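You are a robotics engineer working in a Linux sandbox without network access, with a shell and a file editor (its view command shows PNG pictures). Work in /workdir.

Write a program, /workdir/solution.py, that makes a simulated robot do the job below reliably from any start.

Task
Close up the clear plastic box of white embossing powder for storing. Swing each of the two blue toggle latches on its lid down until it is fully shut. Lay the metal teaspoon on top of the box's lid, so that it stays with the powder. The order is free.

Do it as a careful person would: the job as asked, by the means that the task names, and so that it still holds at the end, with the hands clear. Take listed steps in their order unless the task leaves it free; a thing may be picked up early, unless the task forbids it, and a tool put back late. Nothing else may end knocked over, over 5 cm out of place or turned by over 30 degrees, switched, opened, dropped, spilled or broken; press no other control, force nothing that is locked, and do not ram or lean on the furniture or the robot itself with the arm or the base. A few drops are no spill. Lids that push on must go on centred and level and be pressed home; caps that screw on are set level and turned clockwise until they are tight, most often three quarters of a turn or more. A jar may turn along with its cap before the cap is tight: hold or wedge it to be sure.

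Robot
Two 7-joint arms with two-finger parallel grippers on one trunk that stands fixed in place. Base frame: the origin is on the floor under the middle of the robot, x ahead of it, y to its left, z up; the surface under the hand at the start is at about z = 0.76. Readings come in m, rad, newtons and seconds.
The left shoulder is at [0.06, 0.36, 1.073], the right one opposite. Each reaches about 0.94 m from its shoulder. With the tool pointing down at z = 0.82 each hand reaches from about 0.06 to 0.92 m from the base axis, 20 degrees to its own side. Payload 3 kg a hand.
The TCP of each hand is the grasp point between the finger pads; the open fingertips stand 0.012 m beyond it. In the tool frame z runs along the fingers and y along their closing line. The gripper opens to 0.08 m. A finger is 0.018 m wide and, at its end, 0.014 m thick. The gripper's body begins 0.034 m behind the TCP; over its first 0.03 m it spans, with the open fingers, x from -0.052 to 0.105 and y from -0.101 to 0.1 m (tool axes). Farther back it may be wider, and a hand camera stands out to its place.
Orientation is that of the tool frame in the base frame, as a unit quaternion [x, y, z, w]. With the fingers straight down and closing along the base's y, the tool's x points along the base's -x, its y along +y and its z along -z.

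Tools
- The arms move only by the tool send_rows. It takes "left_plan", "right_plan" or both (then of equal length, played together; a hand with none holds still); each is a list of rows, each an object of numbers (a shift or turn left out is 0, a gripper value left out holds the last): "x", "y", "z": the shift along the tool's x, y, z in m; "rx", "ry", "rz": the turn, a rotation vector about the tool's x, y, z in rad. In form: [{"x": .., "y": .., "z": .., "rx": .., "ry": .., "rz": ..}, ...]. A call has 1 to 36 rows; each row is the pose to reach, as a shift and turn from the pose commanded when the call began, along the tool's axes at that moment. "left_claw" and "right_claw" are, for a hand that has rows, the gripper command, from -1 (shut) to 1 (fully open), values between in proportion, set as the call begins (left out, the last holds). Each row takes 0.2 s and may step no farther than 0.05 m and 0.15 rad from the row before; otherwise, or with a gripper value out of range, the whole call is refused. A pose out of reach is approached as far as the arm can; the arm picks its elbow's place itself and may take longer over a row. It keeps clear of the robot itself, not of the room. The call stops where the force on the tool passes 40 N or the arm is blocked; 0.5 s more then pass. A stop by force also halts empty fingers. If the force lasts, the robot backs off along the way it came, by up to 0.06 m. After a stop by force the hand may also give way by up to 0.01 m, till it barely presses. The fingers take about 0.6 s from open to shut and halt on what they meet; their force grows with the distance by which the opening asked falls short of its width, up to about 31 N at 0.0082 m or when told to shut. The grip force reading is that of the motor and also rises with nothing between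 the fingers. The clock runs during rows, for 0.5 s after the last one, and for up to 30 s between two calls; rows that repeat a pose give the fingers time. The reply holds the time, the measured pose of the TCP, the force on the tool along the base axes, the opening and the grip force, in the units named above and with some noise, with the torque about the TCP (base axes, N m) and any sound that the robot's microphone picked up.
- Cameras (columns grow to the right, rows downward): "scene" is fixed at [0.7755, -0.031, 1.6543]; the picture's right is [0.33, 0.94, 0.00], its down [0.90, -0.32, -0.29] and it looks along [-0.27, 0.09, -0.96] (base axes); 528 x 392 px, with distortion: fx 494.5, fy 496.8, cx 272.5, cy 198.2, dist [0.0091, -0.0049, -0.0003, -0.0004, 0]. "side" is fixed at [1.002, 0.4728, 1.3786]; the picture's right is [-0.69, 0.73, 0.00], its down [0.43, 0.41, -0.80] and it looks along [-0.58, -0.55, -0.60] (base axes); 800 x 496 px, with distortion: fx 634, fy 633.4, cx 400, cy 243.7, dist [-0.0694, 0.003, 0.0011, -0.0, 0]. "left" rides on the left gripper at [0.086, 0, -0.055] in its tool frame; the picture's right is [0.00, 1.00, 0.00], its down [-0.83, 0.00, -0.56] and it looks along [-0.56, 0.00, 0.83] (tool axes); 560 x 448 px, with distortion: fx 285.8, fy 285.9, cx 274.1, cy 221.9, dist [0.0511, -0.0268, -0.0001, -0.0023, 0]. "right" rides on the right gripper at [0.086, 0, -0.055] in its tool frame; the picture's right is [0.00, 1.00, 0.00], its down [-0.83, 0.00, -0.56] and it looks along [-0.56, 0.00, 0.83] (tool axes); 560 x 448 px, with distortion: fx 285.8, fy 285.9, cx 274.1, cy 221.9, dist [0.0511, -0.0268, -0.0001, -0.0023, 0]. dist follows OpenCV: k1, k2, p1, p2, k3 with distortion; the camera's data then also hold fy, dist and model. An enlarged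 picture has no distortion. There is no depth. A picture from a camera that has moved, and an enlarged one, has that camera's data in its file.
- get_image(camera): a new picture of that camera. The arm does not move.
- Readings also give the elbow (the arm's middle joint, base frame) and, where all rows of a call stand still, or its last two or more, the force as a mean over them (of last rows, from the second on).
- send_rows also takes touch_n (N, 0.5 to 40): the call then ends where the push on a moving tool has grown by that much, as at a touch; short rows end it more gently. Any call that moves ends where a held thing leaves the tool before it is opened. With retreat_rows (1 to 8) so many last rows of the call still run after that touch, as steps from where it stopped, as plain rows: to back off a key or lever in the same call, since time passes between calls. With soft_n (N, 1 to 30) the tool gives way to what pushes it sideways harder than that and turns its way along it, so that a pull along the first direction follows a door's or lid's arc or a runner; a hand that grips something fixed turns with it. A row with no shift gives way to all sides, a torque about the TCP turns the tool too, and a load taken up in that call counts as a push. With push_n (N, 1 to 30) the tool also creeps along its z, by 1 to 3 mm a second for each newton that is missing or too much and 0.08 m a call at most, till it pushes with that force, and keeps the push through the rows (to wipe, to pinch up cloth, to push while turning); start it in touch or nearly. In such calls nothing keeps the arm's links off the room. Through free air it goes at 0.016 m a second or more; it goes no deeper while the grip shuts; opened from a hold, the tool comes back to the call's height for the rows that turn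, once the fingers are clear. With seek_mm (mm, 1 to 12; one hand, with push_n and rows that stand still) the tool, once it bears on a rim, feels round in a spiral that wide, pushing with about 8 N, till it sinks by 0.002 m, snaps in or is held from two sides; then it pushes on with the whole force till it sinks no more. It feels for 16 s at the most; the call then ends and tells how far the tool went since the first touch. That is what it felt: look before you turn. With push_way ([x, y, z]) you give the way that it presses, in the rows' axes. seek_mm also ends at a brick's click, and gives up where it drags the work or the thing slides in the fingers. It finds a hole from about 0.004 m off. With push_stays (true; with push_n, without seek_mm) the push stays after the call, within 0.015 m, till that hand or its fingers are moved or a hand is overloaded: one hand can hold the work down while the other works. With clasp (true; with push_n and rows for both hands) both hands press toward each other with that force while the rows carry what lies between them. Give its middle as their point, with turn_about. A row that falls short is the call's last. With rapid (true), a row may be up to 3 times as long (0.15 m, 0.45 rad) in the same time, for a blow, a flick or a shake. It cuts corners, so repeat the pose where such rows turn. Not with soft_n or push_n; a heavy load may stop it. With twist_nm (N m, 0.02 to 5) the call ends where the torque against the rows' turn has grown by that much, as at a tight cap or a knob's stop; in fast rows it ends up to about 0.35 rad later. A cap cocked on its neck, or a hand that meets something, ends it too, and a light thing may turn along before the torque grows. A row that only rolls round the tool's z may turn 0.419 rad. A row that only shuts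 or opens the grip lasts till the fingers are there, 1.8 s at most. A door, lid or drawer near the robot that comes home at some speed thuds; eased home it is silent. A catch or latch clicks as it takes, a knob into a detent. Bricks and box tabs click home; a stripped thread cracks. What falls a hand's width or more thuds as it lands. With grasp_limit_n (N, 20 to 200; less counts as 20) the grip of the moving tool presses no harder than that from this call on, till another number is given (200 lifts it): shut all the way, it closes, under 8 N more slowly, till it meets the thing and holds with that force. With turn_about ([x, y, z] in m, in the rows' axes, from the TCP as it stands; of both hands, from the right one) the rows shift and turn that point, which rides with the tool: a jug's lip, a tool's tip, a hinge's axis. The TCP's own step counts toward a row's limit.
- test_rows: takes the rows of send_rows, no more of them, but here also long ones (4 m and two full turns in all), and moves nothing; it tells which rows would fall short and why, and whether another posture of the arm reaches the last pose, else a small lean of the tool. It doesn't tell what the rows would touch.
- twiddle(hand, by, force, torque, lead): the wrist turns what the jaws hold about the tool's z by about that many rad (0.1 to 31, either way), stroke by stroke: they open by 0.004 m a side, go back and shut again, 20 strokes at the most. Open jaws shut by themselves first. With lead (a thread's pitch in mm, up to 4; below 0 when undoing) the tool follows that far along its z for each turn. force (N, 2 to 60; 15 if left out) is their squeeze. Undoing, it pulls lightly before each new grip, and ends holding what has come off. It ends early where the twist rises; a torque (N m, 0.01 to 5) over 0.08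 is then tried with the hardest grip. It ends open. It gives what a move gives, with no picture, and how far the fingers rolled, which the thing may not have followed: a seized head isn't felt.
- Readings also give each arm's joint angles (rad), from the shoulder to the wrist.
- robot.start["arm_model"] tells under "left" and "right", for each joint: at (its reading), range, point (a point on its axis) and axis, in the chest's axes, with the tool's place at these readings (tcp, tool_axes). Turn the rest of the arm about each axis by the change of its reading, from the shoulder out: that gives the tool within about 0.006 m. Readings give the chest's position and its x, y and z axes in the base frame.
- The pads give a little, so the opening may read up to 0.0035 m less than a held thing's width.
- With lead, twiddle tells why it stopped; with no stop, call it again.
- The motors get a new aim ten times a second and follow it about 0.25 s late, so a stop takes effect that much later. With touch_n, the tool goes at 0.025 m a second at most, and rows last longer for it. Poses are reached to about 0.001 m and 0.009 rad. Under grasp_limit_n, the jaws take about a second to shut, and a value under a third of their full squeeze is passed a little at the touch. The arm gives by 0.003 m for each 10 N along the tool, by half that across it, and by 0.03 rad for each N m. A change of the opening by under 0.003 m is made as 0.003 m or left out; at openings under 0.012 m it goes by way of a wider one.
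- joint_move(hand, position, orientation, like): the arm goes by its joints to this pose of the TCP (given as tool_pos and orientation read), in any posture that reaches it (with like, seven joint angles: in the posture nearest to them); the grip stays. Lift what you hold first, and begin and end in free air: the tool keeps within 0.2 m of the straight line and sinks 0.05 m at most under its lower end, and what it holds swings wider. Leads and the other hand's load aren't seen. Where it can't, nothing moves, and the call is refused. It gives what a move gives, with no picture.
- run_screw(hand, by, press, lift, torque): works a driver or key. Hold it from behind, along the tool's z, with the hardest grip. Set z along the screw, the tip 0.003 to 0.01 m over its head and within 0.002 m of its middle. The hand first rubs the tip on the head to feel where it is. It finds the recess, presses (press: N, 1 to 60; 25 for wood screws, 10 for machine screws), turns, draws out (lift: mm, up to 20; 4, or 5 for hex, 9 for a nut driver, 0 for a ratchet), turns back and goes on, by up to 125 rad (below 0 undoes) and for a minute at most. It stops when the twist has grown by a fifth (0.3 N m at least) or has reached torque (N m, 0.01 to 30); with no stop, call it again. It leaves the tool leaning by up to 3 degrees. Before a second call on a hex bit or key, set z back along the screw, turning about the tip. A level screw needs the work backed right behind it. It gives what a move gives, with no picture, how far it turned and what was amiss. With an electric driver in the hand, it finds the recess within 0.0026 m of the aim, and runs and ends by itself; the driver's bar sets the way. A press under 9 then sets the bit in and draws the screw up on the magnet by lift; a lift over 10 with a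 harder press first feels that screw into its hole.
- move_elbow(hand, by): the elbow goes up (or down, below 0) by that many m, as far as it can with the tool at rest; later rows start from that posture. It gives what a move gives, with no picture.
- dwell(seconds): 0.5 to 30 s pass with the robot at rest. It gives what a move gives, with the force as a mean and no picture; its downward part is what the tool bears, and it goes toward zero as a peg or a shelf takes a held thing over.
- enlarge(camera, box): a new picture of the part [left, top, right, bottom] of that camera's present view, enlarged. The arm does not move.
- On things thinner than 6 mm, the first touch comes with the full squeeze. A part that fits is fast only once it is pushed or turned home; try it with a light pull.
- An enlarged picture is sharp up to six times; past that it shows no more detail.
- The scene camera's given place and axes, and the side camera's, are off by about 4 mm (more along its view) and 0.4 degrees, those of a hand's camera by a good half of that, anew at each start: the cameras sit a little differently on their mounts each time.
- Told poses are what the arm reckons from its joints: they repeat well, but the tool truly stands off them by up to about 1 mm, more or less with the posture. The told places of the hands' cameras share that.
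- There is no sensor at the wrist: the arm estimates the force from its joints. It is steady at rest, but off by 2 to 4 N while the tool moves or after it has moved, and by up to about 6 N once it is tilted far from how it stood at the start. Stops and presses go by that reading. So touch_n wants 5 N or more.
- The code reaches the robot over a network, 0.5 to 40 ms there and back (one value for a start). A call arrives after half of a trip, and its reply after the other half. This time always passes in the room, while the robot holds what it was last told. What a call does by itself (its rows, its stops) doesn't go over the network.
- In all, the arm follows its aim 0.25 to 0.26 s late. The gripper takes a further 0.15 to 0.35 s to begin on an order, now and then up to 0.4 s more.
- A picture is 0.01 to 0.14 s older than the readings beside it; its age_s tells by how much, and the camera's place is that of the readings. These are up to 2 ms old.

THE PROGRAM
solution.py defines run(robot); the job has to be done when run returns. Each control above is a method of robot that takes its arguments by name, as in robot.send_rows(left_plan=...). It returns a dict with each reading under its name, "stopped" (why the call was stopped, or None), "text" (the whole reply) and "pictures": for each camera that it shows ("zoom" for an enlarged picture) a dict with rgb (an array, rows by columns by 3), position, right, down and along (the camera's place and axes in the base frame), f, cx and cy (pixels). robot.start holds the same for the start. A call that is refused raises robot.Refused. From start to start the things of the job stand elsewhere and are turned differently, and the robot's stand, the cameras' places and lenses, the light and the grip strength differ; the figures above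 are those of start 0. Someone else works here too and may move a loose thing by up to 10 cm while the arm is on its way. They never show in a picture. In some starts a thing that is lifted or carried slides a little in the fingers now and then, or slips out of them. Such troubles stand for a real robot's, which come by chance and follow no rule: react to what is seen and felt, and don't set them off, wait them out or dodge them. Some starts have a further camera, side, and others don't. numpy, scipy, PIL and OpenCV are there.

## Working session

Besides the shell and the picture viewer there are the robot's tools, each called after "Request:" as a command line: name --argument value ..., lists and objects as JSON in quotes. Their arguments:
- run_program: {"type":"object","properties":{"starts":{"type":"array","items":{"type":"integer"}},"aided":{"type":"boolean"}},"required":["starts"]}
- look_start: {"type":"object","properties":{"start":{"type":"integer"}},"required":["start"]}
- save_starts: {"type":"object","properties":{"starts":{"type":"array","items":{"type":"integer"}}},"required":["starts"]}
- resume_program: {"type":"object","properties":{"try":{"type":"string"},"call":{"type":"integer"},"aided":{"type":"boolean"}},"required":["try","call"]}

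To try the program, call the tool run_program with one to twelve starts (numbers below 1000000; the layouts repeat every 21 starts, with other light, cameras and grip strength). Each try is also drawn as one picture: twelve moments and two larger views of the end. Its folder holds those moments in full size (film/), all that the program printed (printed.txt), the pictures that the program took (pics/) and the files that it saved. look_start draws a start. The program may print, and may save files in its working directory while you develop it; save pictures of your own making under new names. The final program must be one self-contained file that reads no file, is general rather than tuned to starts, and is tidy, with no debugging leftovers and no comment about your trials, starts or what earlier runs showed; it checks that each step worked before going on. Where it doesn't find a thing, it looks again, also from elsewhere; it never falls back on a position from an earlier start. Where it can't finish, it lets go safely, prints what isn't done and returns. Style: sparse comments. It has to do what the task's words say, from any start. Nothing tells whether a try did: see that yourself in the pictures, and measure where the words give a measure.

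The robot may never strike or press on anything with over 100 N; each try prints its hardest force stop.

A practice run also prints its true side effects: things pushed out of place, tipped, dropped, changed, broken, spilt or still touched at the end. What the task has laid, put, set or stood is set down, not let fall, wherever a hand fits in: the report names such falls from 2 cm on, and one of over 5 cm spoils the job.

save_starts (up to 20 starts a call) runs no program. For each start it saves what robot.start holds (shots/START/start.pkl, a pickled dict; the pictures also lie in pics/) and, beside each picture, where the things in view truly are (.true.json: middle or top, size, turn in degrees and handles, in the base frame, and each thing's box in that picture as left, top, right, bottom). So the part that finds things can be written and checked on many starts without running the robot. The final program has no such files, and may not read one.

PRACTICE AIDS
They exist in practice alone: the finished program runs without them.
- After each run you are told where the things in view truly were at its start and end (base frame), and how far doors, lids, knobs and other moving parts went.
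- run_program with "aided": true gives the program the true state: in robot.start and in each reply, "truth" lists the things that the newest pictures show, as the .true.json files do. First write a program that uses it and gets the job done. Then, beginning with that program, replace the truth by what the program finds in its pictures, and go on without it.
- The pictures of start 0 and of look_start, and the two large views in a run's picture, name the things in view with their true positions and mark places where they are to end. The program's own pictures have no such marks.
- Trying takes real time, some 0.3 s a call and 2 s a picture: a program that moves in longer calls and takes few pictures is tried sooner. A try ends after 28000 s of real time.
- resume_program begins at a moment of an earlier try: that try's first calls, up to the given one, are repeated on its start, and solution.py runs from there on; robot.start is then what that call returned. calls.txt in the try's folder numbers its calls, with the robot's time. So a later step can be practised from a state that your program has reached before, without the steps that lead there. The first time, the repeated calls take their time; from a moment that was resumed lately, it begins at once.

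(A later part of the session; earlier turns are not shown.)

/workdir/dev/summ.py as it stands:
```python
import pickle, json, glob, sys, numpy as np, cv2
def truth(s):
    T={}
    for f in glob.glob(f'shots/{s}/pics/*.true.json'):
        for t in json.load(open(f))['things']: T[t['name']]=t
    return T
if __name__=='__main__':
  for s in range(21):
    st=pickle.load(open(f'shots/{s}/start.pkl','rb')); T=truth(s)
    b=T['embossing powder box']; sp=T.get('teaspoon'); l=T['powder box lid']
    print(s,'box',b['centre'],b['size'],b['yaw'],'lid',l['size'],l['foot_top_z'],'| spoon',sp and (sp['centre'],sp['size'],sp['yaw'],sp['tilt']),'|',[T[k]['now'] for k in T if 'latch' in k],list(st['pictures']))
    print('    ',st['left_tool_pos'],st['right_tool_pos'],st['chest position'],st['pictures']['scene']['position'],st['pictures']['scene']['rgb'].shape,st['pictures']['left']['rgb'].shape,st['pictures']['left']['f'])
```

View /workdir/dev/scenes0.png

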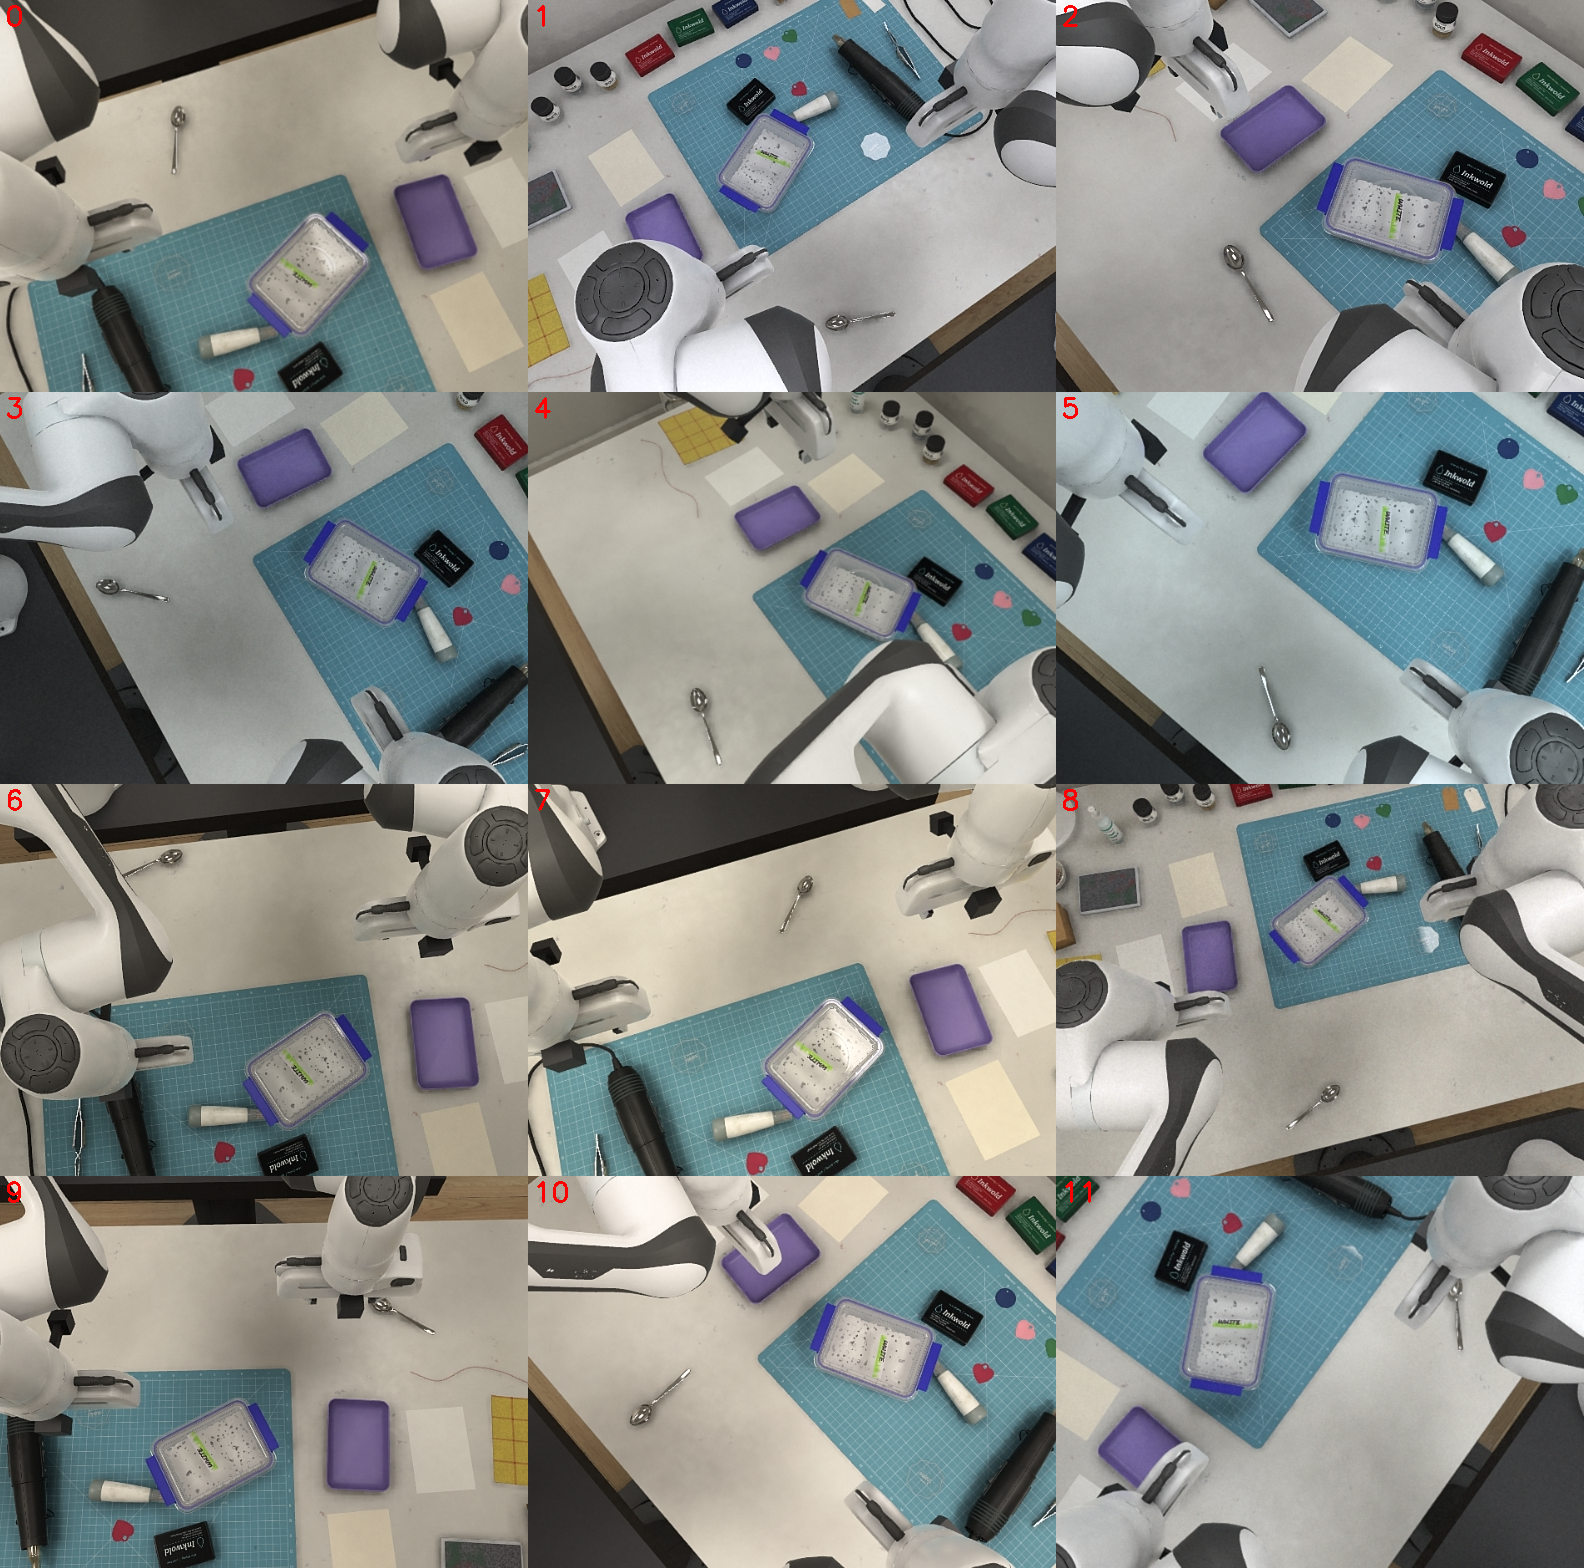

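View /workdir/dev/scenes1.png

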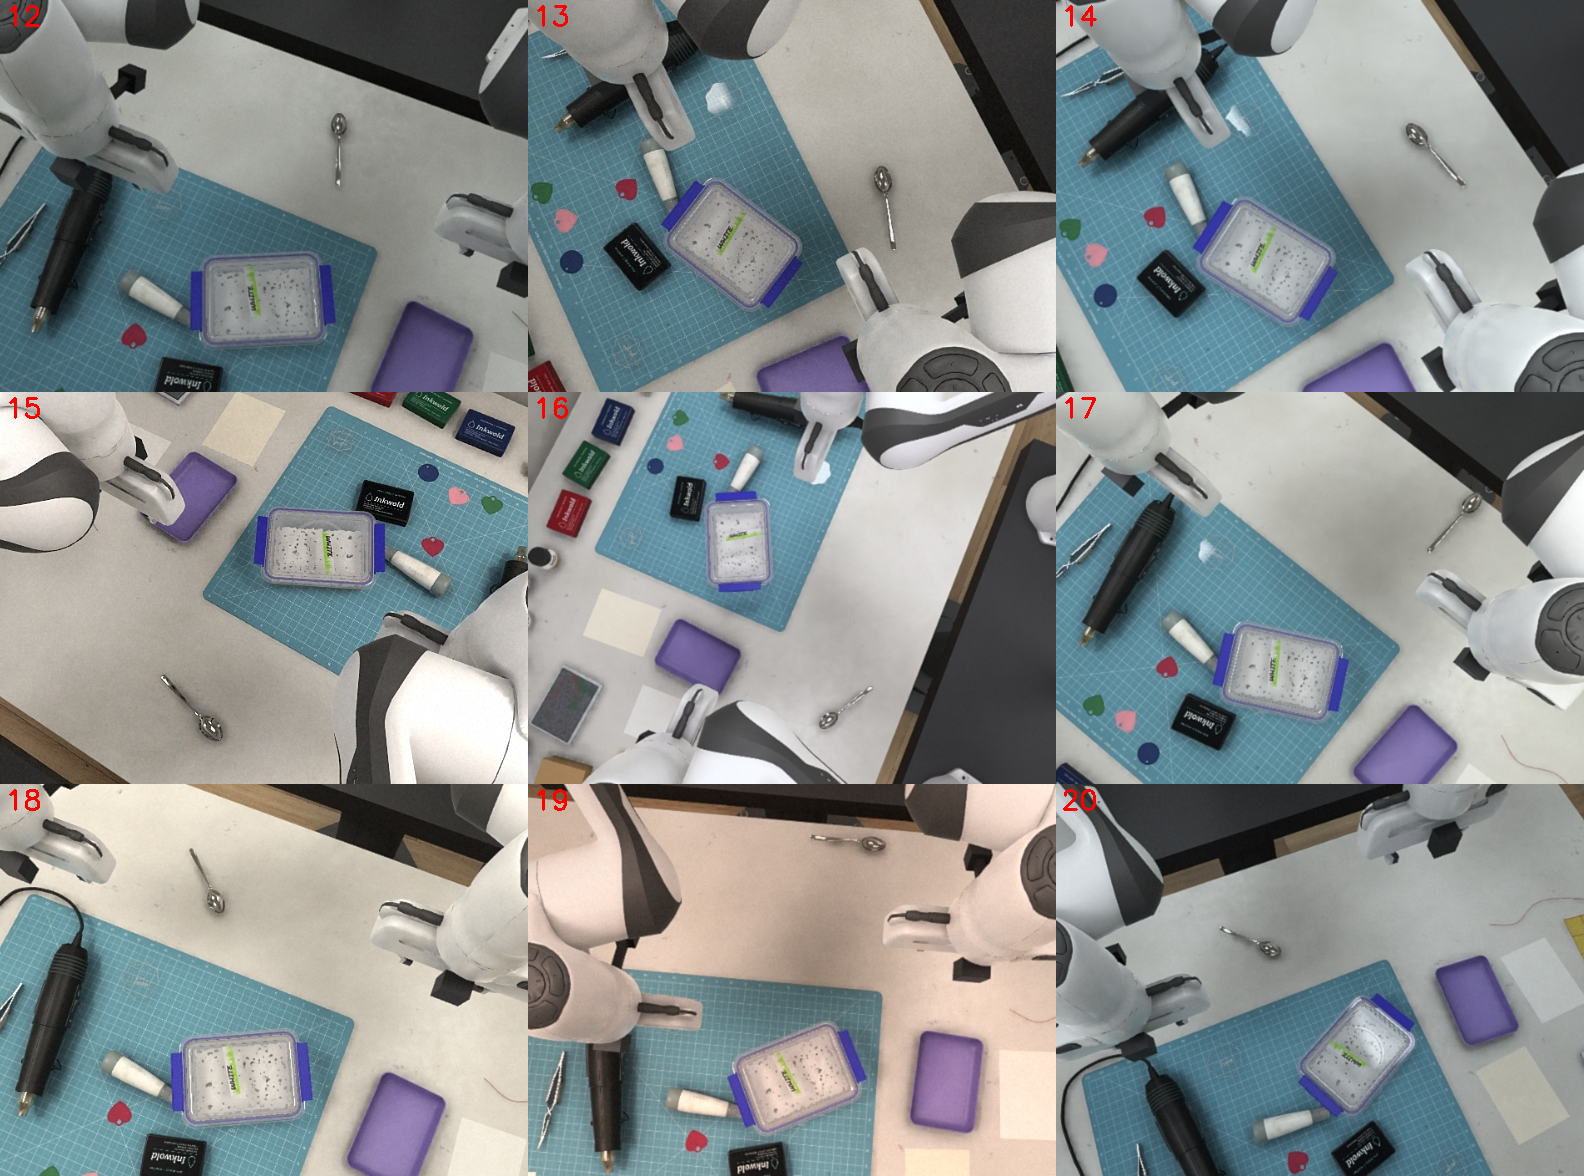

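```bash
cd /workdir; sed -i "s/b=T\['embossing powder box'\]/b=T.get('embossing powder box') or T['powder box lid']/" dev/summ.py; python3 dev/summ.py | cut -c1-230; python3 - <<'E'
import sys; sys.path.insert(0,'dev')
from summ import truth
for s in (0,1,8,16):
    T=truth(s)
    print(s)
    for k,v in T.items(): print('   ',k,v.get('centre'),v.get('size'),v.get('yaw'),v.get('foot_top_z'))
E
```

```text
0 box [0.681, 0.067, 0.789] [0.181, 0.122, 0.052] -63.0 lid [0.184, 0.14, 0.008] [0.811, 0.819] | spoon ([0.351, -0.077, 0.767], [0.14, 0.029, 0.014], 158.0, 0) | [100.0, 100.0] ['scene', 'right', 'left', 'side']
     [0.5883, 0.3229, 0.9624] [0.5941, -0.2086, 1.0383] [-0.0001, 0.0, 1.073] [ 0.7755 -0.031   1.6543] (392, 528, 3) (448, 560, 3) 285.8
1 box [0.681, 0.017, 0.789] [0.181, 0.122, 0.052] -63.0 lid [0.184, 0.14, 0.008] [0.811, 0.819] | spoon ([0.318, 0.025, 0.767], [0.14, 0.029, 0.014], 66.0, 0) | [100.0, 100.0] ['scene', 'right', 'left', 'side']
     [0.465, 0.2207, 1.051] [0.5003, -0.2343, 1.0448] [-0.0, 0.0003, 1.0729] [0.3783 0.1313 1.65  ] (392, 528, 3) (448, 560, 3) 285.8
2 box [0.681, -0.033, 0.789] [0.181, 0.122, 0.052] -63.0 lid [0.184, 0.14, 0.008] [0.811, 0.819] | spoon ([0.454, 0.046, 0.767], [0.14, 0.029, 0.014], 78.0, 0) | [100.0, 100.0] ['scene', 'right', 'left', 'side']
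     [0.5606, 0.228, 0.9824] [0.5267, -0.261, 0.9776] [0.0, -0.0001, 1.0731] [ 0.3745 -0.2103  1.5698] (392, 528, 3) (448, 560, 3) 285.8
3 box [0.681, 0.017, 0.789] [0.181, 0.122, 0.052] -63.0 lid [0.184, 0.14, 0.008] [0.811, 0.819] | spoon ([0.297, 0.21, 0.767], [0.14, 0.029, 0.014], 137.0, 0) | [100.0, 100.0] ['scene', 'right', 'left', 'side']
     [0.4864, 0.2394, 1.0338] [0.5314, -0.2321, 1.0264] [0.0001, 0.0001, 1.073] [ 0.4527 -0.0568  1.761 ] (392, 528, 3) (448, 560, 3) 285.8
4 box [0.681, -0.033, 0.789] [0.181, 0.122, 0.052] -63.0 lid [0.184, 0.14, 0.008] [0.811, 0.819] | spoon ([0.323, -0.066, 0.767], [0.14, 0.029, 0.014], 77.0, 0) | [100.0, 100.0] ['scene', 'right', 'left', 'side']
     [0.6699, 0.1734, 1.0427] [0.5811, -0.3494, 0.9806] [0.0001, 0.0, 1.073] [ 0.3478 -0.3204  1.6282] (392, 528, 3) (448, 560, 3) 285.8
5 box [0.681, 0.017, 0.789] [0.181, 0.122, 0.052] -63.0 lid [0.184, 0.14, 0.008] [0.811, 0.819] | spoon ([0.34, -0.038, 0.767], [0.14, 0.029, 0.014], -123.0, 0) | [100.0, 100.0] ['scene', 'right', 'left', 'side']
     [0.4754, 0.2343, 1.0539] [0.5125, -0.2392, 0.9664] [-0.0, -0.0, 1.0731] [ 0.4745 -0.0581  1.6617] (392, 528, 3) (448, 560, 3) 285.8
6 box [0.681, 0.017, 0.789] [0.181, 0.122, 0.052] -63.0 lid [0.184, 0.14, 0.008] [0.811, 0.819] | spoon ([0.261, -0.23, 0.767], [0.14, 0.029, 0.014], 104.0, 0) | [100.0, 100.0] ['scene', 'right', 'left', 'side']
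     [0.5028, 0.1883, 0.9914] [0.635, -0.2466, 0.9668] [-0.0001, 0.0, 1.0731] [ 0.6775 -0.0394  1.7149] (392, 528, 3) (448, 560, 3) 285.8
7 box [0.681, 0.017, 0.789] [0.181, 0.122, 0.052] -63.0 lid [0.184, 0.14, 0.008] [0.811, 0.819] | spoon ([0.362, 0.072, 0.767], [0.14, 0.029, 0.014], 136.0, 0) | [100.0, 100.0] ['scene', 'right', 'left', 'side']
     [0.5581, 0.2613, 0.9941] [0.5951, -0.2905, 1.0199] [-0.0002, -0.0, 1.0729] [ 0.8309 -0.0701  1.6253] (392, 528, 3) (448, 560, 3) 285.8
8 box [0.681, -0.033, 0.815] [0.184, 0.14, 0.008] -63.0 lid [0.184, 0.14, 0.008] [0.811, 0.819] | spoon ([0.302, 0.07, 0.767], [0.14, 0.029, 0.014], -65.0, 0) | [100.0, 100.0] ['scene', 'right', 'left', 'side']
     [0.4954, 0.2433, 1.0004] [0.5621, -0.2725, 1.0335] [0.0002, 0.0001, 1.073] [0.366  0.0188 1.6895] (392, 528, 3) (448, 560, 3) 285.8
9 box [0.731, 0.017, 0.789] [0.181, 0.122, 0.052] -63.0 lid [0.184, 0.14, 0.008] [0.811, 0.819] | spoon ([0.473, 0.37, 0.767], [0.14, 0.029, 0.014], -120.0, 0) | [100.0, 100.0] ['scene', 'right', 'left', 'side']
     [0.5141, 0.2292, 0.9674] [0.6759, -0.1539, 1.0018] [-0.0001, -0.0002, 1.0732] [0.8277 0.1177 1.7301] (392, 528, 3) (448, 560, 3) 285.8
10 box [0.681, -0.033, 0.789] [0.181, 0.122, 0.052] -63.0 lid [0.184, 0.14, 0.008] [0.811, 0.819] | spoon ([0.351, 0.165, 0.767], [0.14, 0.029, 0.014], -178.0, 0) | [100.0, 100.0] ['scene', 'right', 'left', 'side']
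     [0.6046, 0.2283, 0.9723] [0.478, -0.2524, 1.0509] [0.0001, 0.0001, 1.0729] [ 0.4589 -0.0919  1.7112] (392, 528, 3) (448, 560, 3) 285.8
11 box [0.681, -0.033, 0.789] [0.181, 0.122, 0.052] -63.0 lid [0.184, 0.14, 0.008] [0.811, 0.819] | spoon ([0.382, -0.303, 0.767], [0.14, 0.029, 0.014], -48.0, 0) | [100.0, 100.0] ['scene', 'right', 'left', 'side']
     [0.5591, 0.2004, 1.0438] [0.4522, -0.2619, 1.0354] [0.0, -0.0, 1.0731] [ 0.465  -0.0269  1.7165] (392, 528, 3) (448, 560, 3) 285.8
12 box [0.681, 0.067, 0.815] [0.184, 0.14, 0.008] -63.0 lid [0.184, 0.14, 0.008] [0.811, 0.819] | spoon ([0.377, 0.077, 0.767], [0.14, 0.029, 0.014], -160.0, 0) | [100.0, 100.0] ['scene', 'right', 'left', 'side']
     [0.548, 0.3375, 0.9682] [0.6441, -0.156, 1.0025] [-0.0, -0.0, 1.0729] [0.8278 0.1555 1.6076] (392, 528, 3) (448, 560, 3) 285.8
13 box [0.681, 0.017, 0.789] [0.181, 0.122, 0.052] -63.0 lid [0.184, 0.14, 0.008] [0.811, 0.819] | spoon ([0.432, 0.074, 0.767], [0.14, 0.029, 0.014], -108.0, 0) | [100.0, 100.0] ['scene', 'right', 'left', 'side']
     [0.5447, 0.1971, 1.0193] [0.6553, -0.1862, 1.0369] [0.0002, 0.0001, 1.0731] [0.5895 0.0639 1.6435] (392, 528, 3) (448, 560, 3) 285.8
14 box [0.681, 0.017, 0.789] [0.181, 0.122, 0.052] -63.0 lid [0.184, 0.14, 0.008] [0.811, 0.819] | spoon ([0.353, 0.013, 0.767], [0.14, 0.029, 0.014], -79.0, 0) | [100.0, 100.0] ['scene', 'right', 'left', 'side']
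     [0.5233, 0.2213, 1.051] [0.6398, -0.2128, 0.9805] [-0.0001, 0.0001, 1.0728] [0.6132 0.091  1.6437] (392, 528, 3) (448, 560, 3) 285.8
15 box [0.681, -0.033, 0.789] [0.181, 0.122, 0.052] -63.0 lid [0.184, 0.14, 0.008] [0.811, 0.819] | spoon ([0.36, 0.015, 0.767], [0.14, 0.029, 0.014], -105.0, 0) | [100.0, 100.0] ['scene', 'right', 'left', 'side']
     [0.537, 0.2087, 0.9667] [0.5171, -0.2764, 0.9938] [0.0001, -0.0001, 1.0731] [ 0.3169 -0.1638  1.6134] (392, 528, 3) (448, 560, 3) 285.8
16 box [0.681, 0.017, 0.789] [0.181, 0.122, 0.052] -63.0 lid [0.184, 0.14, 0.008] [0.811, 0.819] | spoon ([0.336, 0.242, 0.767], [0.14, 0.029, 0.014], 59.0, 0) | [100.0, 100.0] ['scene', 'right', 'left', 'side']
     [0.5731, 0.3679, 1.0436] [0.5765, -0.1778, 1.0034] [-0.0001, 0.0002, 1.073] [0.4825 0.1606 1.722 ] (392, 528, 3) (448, 560, 3) 285.8
17 box [0.681, 0.067, 0.789] [0.181, 0.122, 0.052] -63.0 lid [0.184, 0.14, 0.008] [0.811, 0.819] | spoon ([0.289, 0.14, 0.767], [0.14, 0.029, 0.014], 176.0, 0) | [100.0, 100.0] ['scene', 'right', 'left', 'side']
     [0.4705, 0.2432, 1.0302] [0.5557, -0.2089, 1.0279] [-0.0, -0.0, 1.0731] [0.5976 0.1059 1.7056] (392, 528, 3) (448, 560, 3) 285.8
18 box [0.731, -0.033, 0.789] [0.181, 0.122, 0.052] -63.0 lid [0.184, 0.14, 0.008] [0.811, 0.819] | spoon ([0.436, -0.228, 0.767], [0.14, 0.029, 0.014], 47.0, 0) | [100.0, 100.0] ['scene', 'right', 'left', 'side']
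     [0.5316, 0.1622, 1.019] [0.5711, -0.363, 0.9837] [-0.0001, 0.0003, 1.073] [0.7701 0.03   1.6441] (392, 528, 3) (448, 560, 3) 285.8
19 box [0.681, 0.067, 0.789] [0.181, 0.122, 0.052] -63.0 lid [0.184, 0.14, 0.008] [0.811, 0.819] | spoon ([0.252, 0.12, 0.767], [0.14, 0.029, 0.014], 87.0, 0) | [100.0, 100.0] ['scene', 'right', 'left', 'side']
     [0.4909, 0.2543, 1.0331] [0.6084, -0.1595, 0.979] [0.0, -0.0001, 1.0728] [0.645  0.0667 1.695 ] (392, 528, 3) (448, 560, 3) 285.8
20 box [0.731, 0.017, 0.789] [0.181, 0.122, 0.052] -63.0 lid [0.184, 0.14, 0.008] [0.811, 0.819] | spoon ([0.434, -0.086, 0.767], [0.14, 0.029, 0.014], 43.0, 0) | [100.0, 100.0] ['scene', 'right', 'left', 'side']
     [0.5204, 0.1934, 1.0392] [0.6079, -0.2678, 0.9556] [-0.0, 0.0002, 1.0729] [ 0.8519 -0.0874  1.6081] (392, 528, 3) (448, 560, 3) 285.8
0
    right powder box latch [0.724, -0.019, 0.821] None None None
    left powder box latch [0.637, 0.153, 0.821] None None None
    teaspoon [0.351, -0.077, 0.767] [0.14, 0.029, 0.014] 158.0 [0.76, 0.774]
    powder box lid [0.681, 0.067, 0.815] [0.184, 0.14, 0.008] -63.0 [0.811, 0.819]
    powder tray [0.665, 0.32, 0.77] [0.16, 0.11, 0.02] -4.0 [0.76, 0.78]
    heat tool switch [0.678, -0.227, 0.792] None None None
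    scrap paper [0.675, 0.47, 0.76] None None None
    heat tool [0.712, -0.25, 0.792] [0.3, 0.056, 0.056] 10.0 [0.763, 0.821]
    large clear stamp [0.595, -0.155, 0.769] [0.065, 0.065, 0.013] -82.0 [0.763, 0.776]
    anti-static powder brush [0.742, -0.081, 0.778] [0.037, 0.037, 0.131] 13.0 [0.751, 0.805]
    piece of twine [0.541, 0.568, 0.761] None None None
    wire stand [0.777, -0.239, 0.773] None None None
    embossing powder box [0.681, 0.067, 0.789] [0.181, 0.122, 0.052] -63.0 [0.763, 0.815]
    card front [0.85, 0.32, 0.76] [0.108, 0.14, 0.0] -86.0 [0.76, 0.76]
    cross-lock tweezers [0.757, -0.341, 0.77] [0.164, 0.014, 0.014] -6.0 [0.763, 0.776]
    craft mat [0.75, -0.1, 0.761] [0.61, 0.457, 0.003] -90.0 [0.76, 0.763]
1
    right powder box latch [0.724, -0.069, 0.821] None None None
    left powder box latch [0.637, 0.103, 0.821] None None None
    teaspoon [0.318, 0.025, 0.767] [0.14, 0.029, 0.014] 66.0 [0.76, 0.774]
    powder box lid [0.681, 0.017, 0.815] [0.184, 0.14, 0.008] -63.0 [0.811, 0.819]
    large clear stamp [0.595, -0.205, 0.769] [0.065, 0.065, 0.013] -82.0 [0.763, 0.776]
    heat tool switch [0.678, -0.277, 0.792] None None None
    heat tool [0.712, -0.3, 0.792] [0.3, 0.056, 0.056] 10.0 [0.763, 0.821]
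    powder tray [0.665, 0.27, 0.77] [0.16, 0.11, 0.02] -4.0 [0.76, 0.78]
    anti-static powder brush [0.742, -0.131, 0.778] [0.037, 0.037, 0.131] 13.0 [0.751, 0.805]
    craft mat [0.75, -0.15, 0.761] [0.61, 0.457, 0.003] -90.0 [0.76, 0.763]
    wire stand [0.777, -0.289, 0.773] None None None
    cross-lock tweezers [0.757, -0.391, 0.77] [0.164, 0.014, 0.014] -6.0 [0.763, 0.776]
    brush cap [0.748, -0.077, 0.774] [0.022, 0.022, 0.028] 13.0 [0.76, 0.788]
    tweezer arm [0.739, -0.397, 0.768] None None None
    embossing powder box [0.681, 0.017, 0.789] [0.181, 0.122, 0.052] -63.0 [0.763, 0.815]
    scrap paper [0.675, 0.42, 0.76] None None None
8
    right powder box latch [0.724, -0.119, 0.821] None None None
    left powder box latch [0.637, 0.053, 0.821] None None None
    teaspoon [0.302, 0.07, 0.767] [0.14, 0.029, 0.014] -65.0 [0.76, 0.774]
    powder box lid [0.681, -0.033, 0.815] [0.184, 0.14, 0.008] -63.0 [0.811, 0.819]
    large clear stamp [0.595, -0.255, 0.769] [0.065, 0.065, 0.013] -82.0 [0.763, 0.776]
    heat tool switch [0.678, -0.327, 0.792] None None None
    heat tool [0.712, -0.35, 0.792] [0.3, 0.056, 0.056] 10.0 [0.763, 0.821]
    powder tray [0.665, 0.22, 0.77] [0.16, 0.11, 0.02] -4.0 [0.76, 0.78]
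    anti-static powder brush [0.742, -0.181, 0.778] [0.037, 0.037, 0.131] 13.0 [0.751, 0.805]
    scrap paper [0.675, 0.37, 0.76] None None None
    piece of twine [0.541, 0.468, 0.761] None None None
    craft mat [0.75, -0.2, 0.761] [0.61, 0.457, 0.003] -90.0 [0.76, 0.763]
    wire stand [0.777, -0.339, 0.773] None None None
    brush cap [0.748, -0.127, 0.774] [0.022, 0.022, 0.028] 13.0 [0.76, 0.788]
    cross-lock tweezers [0.757, -0.441, 0.77] [0.164, 0.014, 0.014] -6.0 [0.763, 0.776]
    tweezer arm [0.739, -0.447, 0.768] None None None
16
    right powder box latch [0.724, -0.069, 0.821] None None None
    left powder box latch [0.637, 0.104, 0.821] None None None
    teaspoon [0.336, 0.242, 0.767] [0.14, 0.029, 0.014] 59.0 [0.76, 0.774]
    powder box lid [0.681, 0.017, 0.815] [0.184, 0.14, 0.008] -63.0 [0.811, 0.819]
    large clear stamp [0.595, -0.205, 0.769] [0.065, 0.065, 0.013] -82.0 [0.763, 0.776]
    heat tool switch [0.678, -0.277, 0.792] None None None
    heat tool [0.712, -0.3, 0.792] [0.3, 0.056, 0.056] 10.0 [0.763, 0.821]
    anti-static powder brush [0.742, -0.131, 0.778] [0.037, 0.037, 0.131] 13.0 [0.751, 0.805]
    craft mat [0.75, -0.15, 0.761] [0.61, 0.457, 0.003] -90.0 [0.76, 0.763]
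    brush cap [0.748, -0.077, 0.774] [0.022, 0.022, 0.028] 13.0 [0.76, 0.788]
    scrap paper [0.675, 0.42, 0.76] None None None
    powder tray [0.665, 0.27, 0.77] [0.16, 0.11, 0.02] -4.0 [0.76, 0.78]
    embossing powder box [0.681, 0.017, 0.789] [0.181, 0.122, 0.052] -63.0 [0.763, 0.815]
    piece of twine [0.54, 0.518, 0.761] None None None
    wire stand [0.777, -0.289, 0.773] None None None
    heart tag [0.803, -0.144, 0.763] [0.039, 0.039, 0.0] -69.0 [0.763, 0.763]
```

```bash
cd /workdir; python3 - <<'E'
import cv2,numpy as np,json
ims=[]
for s in range(0,12):
    try:
        t=[x for x in json.load(open(f'shots/{s}/pics/000_side.true.json'))['things'] if x['name']=='powder box lid'][0]
    except Exception as e: print(s,e); continue
    im=cv2.imread(f'shots/{s}/pics/000_side.png'); b=t['box']; cx,cy=(b[0]+b[2])//2,(b[1]+b[3])//2
    c=cv2.getRectSubPix(im,(260,180),(cx,cy)); ims.append(cv2.resize(c,None,fx=2,fy=2,interpolation=cv2.INTER_CUBIC))
while len(ims)%3: ims.append(ims[0]*0)
cv2.imwrite('dev/sides.png',np.vstack([np.hstack(ims[i:i+3]) for i in range(0,len(ims),3)]))
E
```

```text
(no output)
```

View /workdir/dev/sides.png

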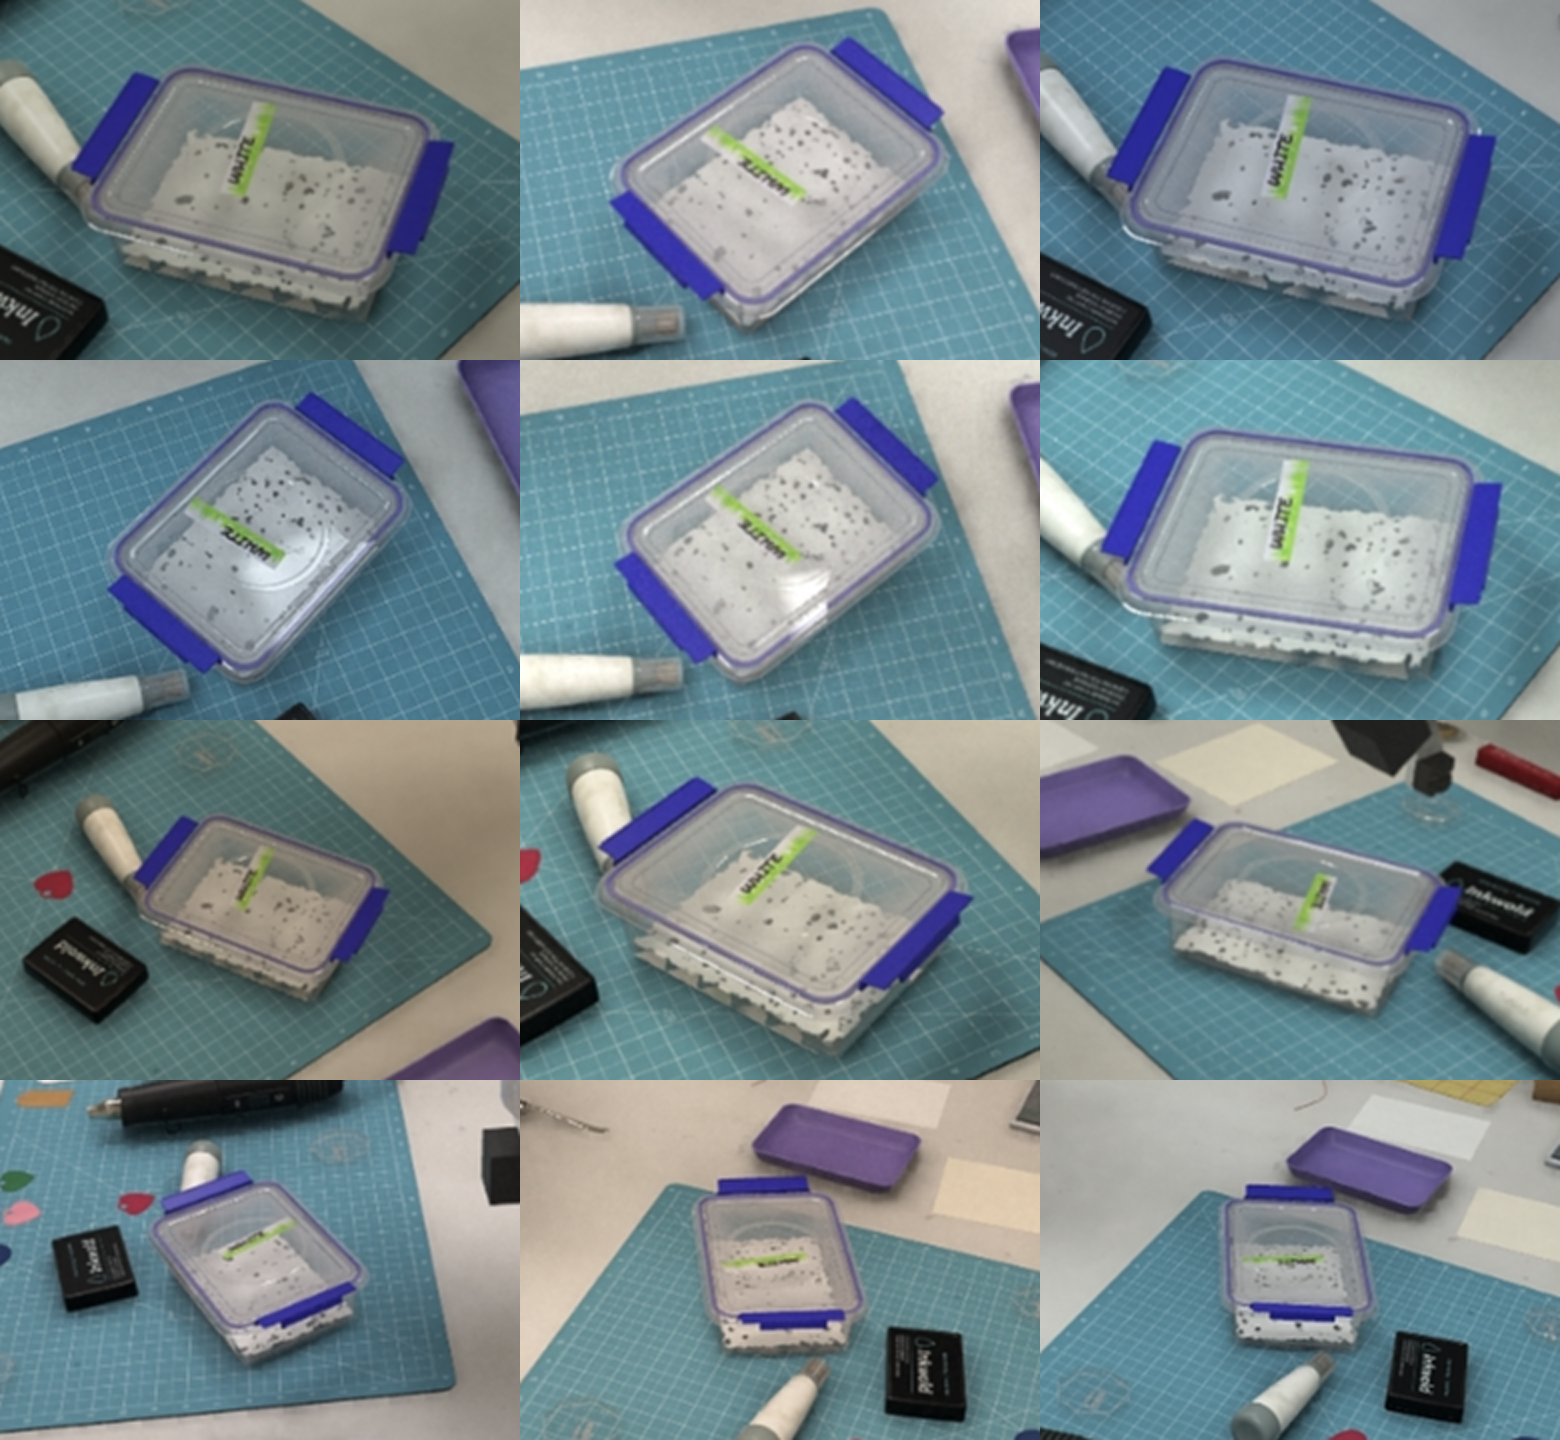

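```bash
cd /workdir; cat > dev/core.py <<'E'
import numpy as np, cv2, pickle
from scipy.spatial.transform import Rotation as Rot
UP=np.array([0,0,1.0])
def unit(v):
    v=np.asarray(v,float); return v/np.linalg.norm(v)
def down_frame(xdir,lean=0.0):
    x=unit([xdir[0],xdir[1],0]); z=-UP
    R=np.column_stack([x,np.cross(z,x),z])
    return R@Rot.from_rotvec([0,lean,0]).as_matrix()
class Rig:
    def __init__(s,robot):
        s.r=robot; s.last=robot.start; s.n=0; s.truth={}; s.note(robot.start)
    def note(s,rep):
        if 'left_tool_pos' in rep: s.last=rep
        for t in (rep.get('truth') or []): s.truth[t['name']]=t
        return rep
    def pose(s,h):
        return np.array(s.last[h+'_tool_pos']),Rot.from_quat(s.last[h+'_orientation']).as_matrix()
    def rows(s,h,pts):
        p0,R0=s.pose(h); out=[]
        for p,R in pts:
            d=R0.T@(p-p0); w=Rot.from_matrix(R0.T@R).as_rotvec()
            out.append(dict(zip(('x','y','z','rx','ry','rz'),map(float,[*d,*w]))))
        return out
    def line(s,h,p,R,n):
        p0,R0=s.pose(h); w=Rot.from_matrix(R0.T@R).as_rotvec()
        return [(p0+(p-p0)*k/n,R0@Rot.from_rotvec(w*k/n).as_matrix()) for k in range(1,n+1)]
    def move(s,goals,step=0.04,claw=None,**kw):
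        n=1
        for h,(p,R) in goals.items():
            p0,R0=s.pose(h)
            n=max(n,int(np.ceil(np.linalg.norm(p-p0)/step)),int(np.ceil(Rot.from_matrix(R0.T@R).magnitude()/0.14)))
        a={h+'_plan':s.rows(h,s.line(h,np.asarray(p,float),R,n)) for h,(p,R) in goals.items()}
        if claw is not None:
            for h in goals: a[h+'_claw']=claw
        rep=s.note(s.r.send_rows(**a,**kw))
        print('move',rep['stopped'],{h:(np.round(s.pose(h)[0]-goals[h][0],4).tolist(),rep[h+'_ft_force']) for h in goals})
        return rep
    def shot(s,cam,name,box=None):
        rep=s.note(s.r.get_image(camera=cam) if box is None else s.r.enlarge(camera=cam,box=box))
        p=rep['pictures'][cam if box is None else 'zoom']
        pickle.dump((p,dict(s.truth)),open(name+'.pkl','wb'))
        cv2.imwrite(name+'.png',p['rgb'][:,:,::-1])
        return p
def project(p,X):
    X=np.atleast_2d(X)-p['position']
    c=np.stack([X@p['right'],X@p['down'],X@p['along']],-1)
    K=np.array([[p['f'],0,p['cx']],[0,p.get('fy',p['f']),p['cy']],[0,0,1]])
    return cv2.projectPoints(c,np.zeros(3),np.zeros(3),K,np.asarray(p.get('dist',np.zeros(5)),float))[0][:,0]
E
cat dev/core.py > solution.py; cat >> solution.py <<'E'
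def run(robot):
    g=Rig(robot)
    print(type(robot.start['truth']), str(robot.start['truth'])[:300])
    T=g.truth
    c=np.array(T['powder box lid']['centre']); piv=np.array(T['left powder box latch']['pivot'])
    u=unit((piv-c)*[1,1,0]); v=np.cross(UP,u)
    sp=np.array(T['teaspoon']['centre'])
    def zoom(h,X,w,name):
        p=g.shot(h,name+'_full'); q=project(p,X)[0]
        z=g.shot(h,name,[int(q[0]-w),int(q[1]-w*.8),int(q[0]+w),int(q[1]+w*.8)])
        print({k:(v if k!='rgb' else v.shape) for k,v in z.items()})
    # latch from outside, above
    R=down_frame(u)
    rep=g.move({'left':(piv+u*0.03+UP*0.07,R)})
    print(rep['text']); print(rep.keys(), rep['pictures'].keys() if 'pictures' in rep else None)
    zoom('left',piv,100,'a')
    g.move({'left':(piv+u*0.05+UP*0.03,down_frame(u,-0.6))})
    zoom('left',piv,130,'b')
    g.move({'left':(piv+u*0.05+UP*0.12,down_frame(u))})
    g.move({'left':(piv+u*0.012+v*0.10+UP*0.12,down_frame(v))})
    g.move({'left':(piv+u*0.012+v*0.10+UP*0.02,down_frame(v,-0.6))})
    zoom('left',piv+v*0.04,47,'c')
    g.move({'left':(piv+u*0.1+UP*0.2,down_frame([-1,0]))})
    g.move({'right':(sp+UP*0.15,down_frame([-1,0]))})
    zoom('right',sp,120,'d')
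    ax=np.radians(T['teaspoon']['yaw']); a=np.array([np.cos(ax),np.sin(ax),0]); n=np.cross(UP,a)
    if n[1]>0: n=-n
    g.move({'right':(sp+UP*0.15+n*0.05,down_frame(n))})
    g.move({'right':(sp+UP*0.04+n*0.08,down_frame(n,-0.6))})
    zoom('right',sp,150,'e')
    g.move({'right':(sp+UP*0.15+n*0.05,down_frame(n))})
E
```

```text
(no output)
```

Request:
run_program --starts '[0]' --aided true

```text
start 0: the program ran to its end; ended at 22 s after 20 calls; force stops 0; side effects: none; picture: runs/003_start0/film.png
truly, at the start (base frame, m): right powder box latch middle [0.724, -0.019, 0.821], turned to 100.0 degrees (shut 0.0, open 100.0); left powder box latch middle [0.637, 0.153, 0.821], turned to 100.0 degrees (shut 0.0, open 100.0); teaspoon middle [0.351, -0.077, 0.767], turned 158.0 degrees; powder box lid middle [0.681, 0.067, 0.815], turned -63.0 degrees; powder tray middle [0.665, 0.32, 0.77], turned -4.0 degrees; heat tool switch middle [0.678, -0.227, 0.792], turned to -0.0 degrees (shut 0.0, open -22.0); scrap paper middle [0.675, 0.47, 0.76], its own corners [[0.598, 0.518, 0.76], [0.604, 0.414, 0.76], [0.752, 0.421, 0.76], [0.746, 0.526, 0.76]], 100% lying open; heat tool middle [0.712, -0.25, 0.792], turned 10.0 degrees; large clear stamp middle [0.595, -0.155, 0.769], turned -82.0 degrees; anti-static powder brush middle [0.742, -0.081, 0.778], turned 13.0 degrees; piece of twine middle [0.541, 0.568, 0.761]; wire stand middle [0.777, -0.239, 0.773], turned to -0.0 degrees (shut 0.0, open 62.0); embossing powder box middle [0.681, 0.067, 0.789], turned -63.0 degrees; card front middle [0.85, 0.32, 0.76], turned -86.0 degrees; cross-lock tweezers middle [0.757, -0.341, 0.77], turned -6.0 degrees; craft mat middle [0.75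, -0.1, 0.761], turned -90.0 degrees
truly, at the end (base frame, m): right powder box latch middle [0.724, -0.019, 0.821], turned to 100.0 degrees (shut 0.0, open 100.0); left powder box latch middle [0.637, 0.153, 0.821], turned to 100.0 degrees (shut 0.0, open 100.0); teaspoon middle [0.351, -0.077, 0.767], turned 158.0 degrees; powder box lid middle [0.681, 0.067, 0.815], turned -63.0 degrees; powder tray middle [0.665, 0.32, 0.77], turned -4.0 degrees; large clear stamp middle [0.595, -0.155, 0.769], turned -82.0 degrees; embossing powder box middle [0.681, 0.067, 0.789], turned -63.0 degrees; scrap paper middle [0.675, 0.47, 0.76], its own corners [[0.598, 0.518, 0.76], [0.604, 0.414, 0.76], [0.752, 0.421, 0.76], [0.746, 0.526, 0.76]], 100% lying open; card front middle [0.85, 0.32, 0.76], turned -86.0 degrees; heat tool switch middle [0.678, -0.227, 0.792], turned to -0.0 degrees (shut 0.0, open -22.0); brush cap middle [0.748, -0.027, 0.774], turned 13.0 degrees; ink pad lid middle [0.833, 0.015, 0.775], turned -76.0 degrees; watermark ink pad middle [0.833, 0.015, 0.77], turned -76.0 degrees; small clear stamp middle [0.91, 0.145, 0.769], turned -70.0 degrees; heat tool middle [0.712, -0.25, 0.792], turned 10.0 degrees; piece of twine middle [0.541, 0.568, 0.761]
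truly, parts that move: right powder box latch turns from 0 (shut) to 100 (open) degrees: 100 at the start, 100 to 100 on the way, 100 at the end; left powder box latch turns from 0 (shut) to 100 (open) degrees: 100 at the start, 100 to 100 on the way, 100 at the end; heat tool switch turns from 0 (shut) to -22 (open) degrees: -0 at the start, -0 to -0 on the way, -0 at the end; wire stand turns from 0 (shut) to 62 (open) degrees: -0 at the start, -0 to -0 on the way, -0 at the end; tweezer arm turns from 0 (shut) to 4 (open) degrees: -0 at the start, -0 to -0 on the way, -0 at the end
the tool's z of: [3.491, -3.491]
chest position: [-0.0002, 0.0, 1.073]
chest axes: [[1.0, 0.0, 0.0001], [0.0, 1.0, 0.0], [-0.0001, 0.0, 1.0]]
dict_keys(['stopped', 'text', 'clock', 'left_tool_pos', 'left_orientation', 'left_ft_force', 'left_ft_torque', 'left_grip_width', 'left_grasp_force', 'left_joint angles', 'left_elbow', 'right_tool_pos', 'right_orientation', 'right_ft_force', 'right_ft_torque', 'right_grip_width', 'right_grasp_force', 'right_joint angles', 'right_elbow', "left joints allow a turn about the tool's z of", 'chest position', 'chest axes', 'truth', 'pictures']) dict_keys([])
{'position': array([0.5885, 0.2514, 0.9436]), 'right': array([0.8927, 0.4507, 0.0012]), 'down': array([ 0.3721, -0.7384,  0.5625]), 'along': array([ 0.2544, -0.5017, -0.8268]), 'f': 801.0, 'cx': 285.0, 'cy': 106.0, 'age_s': 0.016, 'rgb': (445, 560, 3)}
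move None {'left': ([-0.0006, 0.0005, -0.0003], [-1.9, -0.1, 0.7])}
{'position': array([0.5715, 0.2843, 0.8446]), 'right': array([8.919e-01, 4.523e-01, 7.000e-04]), 'down': array([ 0.1642, -0.3252,  0.9312]), 'along': array([ 0.4214, -0.8304, -0.3644]), 'f': 618.8, 'cx': 281.4, 'cy': 101.2, 'age_s': 0.014, 'rgb': (445, 560, 3)}
move None {'left': ([0.0002, -0.0004, 0.0005], [-0.3, -0.8, -0.5])}
move None {'left': ([0.0003, -0.0002, 0.0], [0.0, -1.5, 1.9])}
move None {'left': ([0.0002, -0.0003, -0.0002], [0.1, -0.4, 0.6])}
{'position': array([0.4558, 0.0676, 0.835 ]), 'right': array([-4.552e-01,  8.904e-01, -5.000e-04]), 'down': array([0.3244, 0.1665, 0.9312]), 'along': array([ 0.8291,  0.4237, -0.3646]), 'f': 1709.8, 'cx': 417.0, 'cy': -244.3, 'age_s': 0.02, 'rgb': (445, 560, 3)}
move None {'left': ([-0.0001, -0.0004, 0.0001], [-0.1, -1.0, -0.6])}
move None {'right': ([-0.0004, -0.0005, -0.0009], [-0.9, -0.8, 0.4])}
{'position': array([ 0.2648, -0.0781,  0.9709]), 'right': array([ 2.0e-04,  1.0e+00, -1.8e-03]), 'down': array([0.8248, 0.0009, 0.5654]), 'along': array([ 0.5654, -0.0016, -0.8248]), 'f': 670.2, 'cx': 274.7, 'cy': 358.5, 'age_s': 0.045, 'rgb': (445, 560, 3)}
move None {'right': ([0.0008, 0.0001, 0.0007], [-1.6, -0.4, -0.2])}
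move None {'right': ([-0.0002, 0.0001, 0.0], [-1.1, 0.8, -0.1])}
{'position': array([ 0.2831, -0.2463,  0.8039]), 'right': array([-0.9284,  0.3715, -0.    ]), 'down': array([0.1356, 0.3389, 0.9309]), 'along': array([ 0.3459,  0.8643, -0.3651]), 'f': 536.5, 'cx': 280.9, 'cy': 130.7, 'age_s': 0.019, 'rgb': (445, 560, 3)}
move None {'right': ([-0.0001, -0.0004, -0.0003], [-1.0, 0.3, -1.0])}
```

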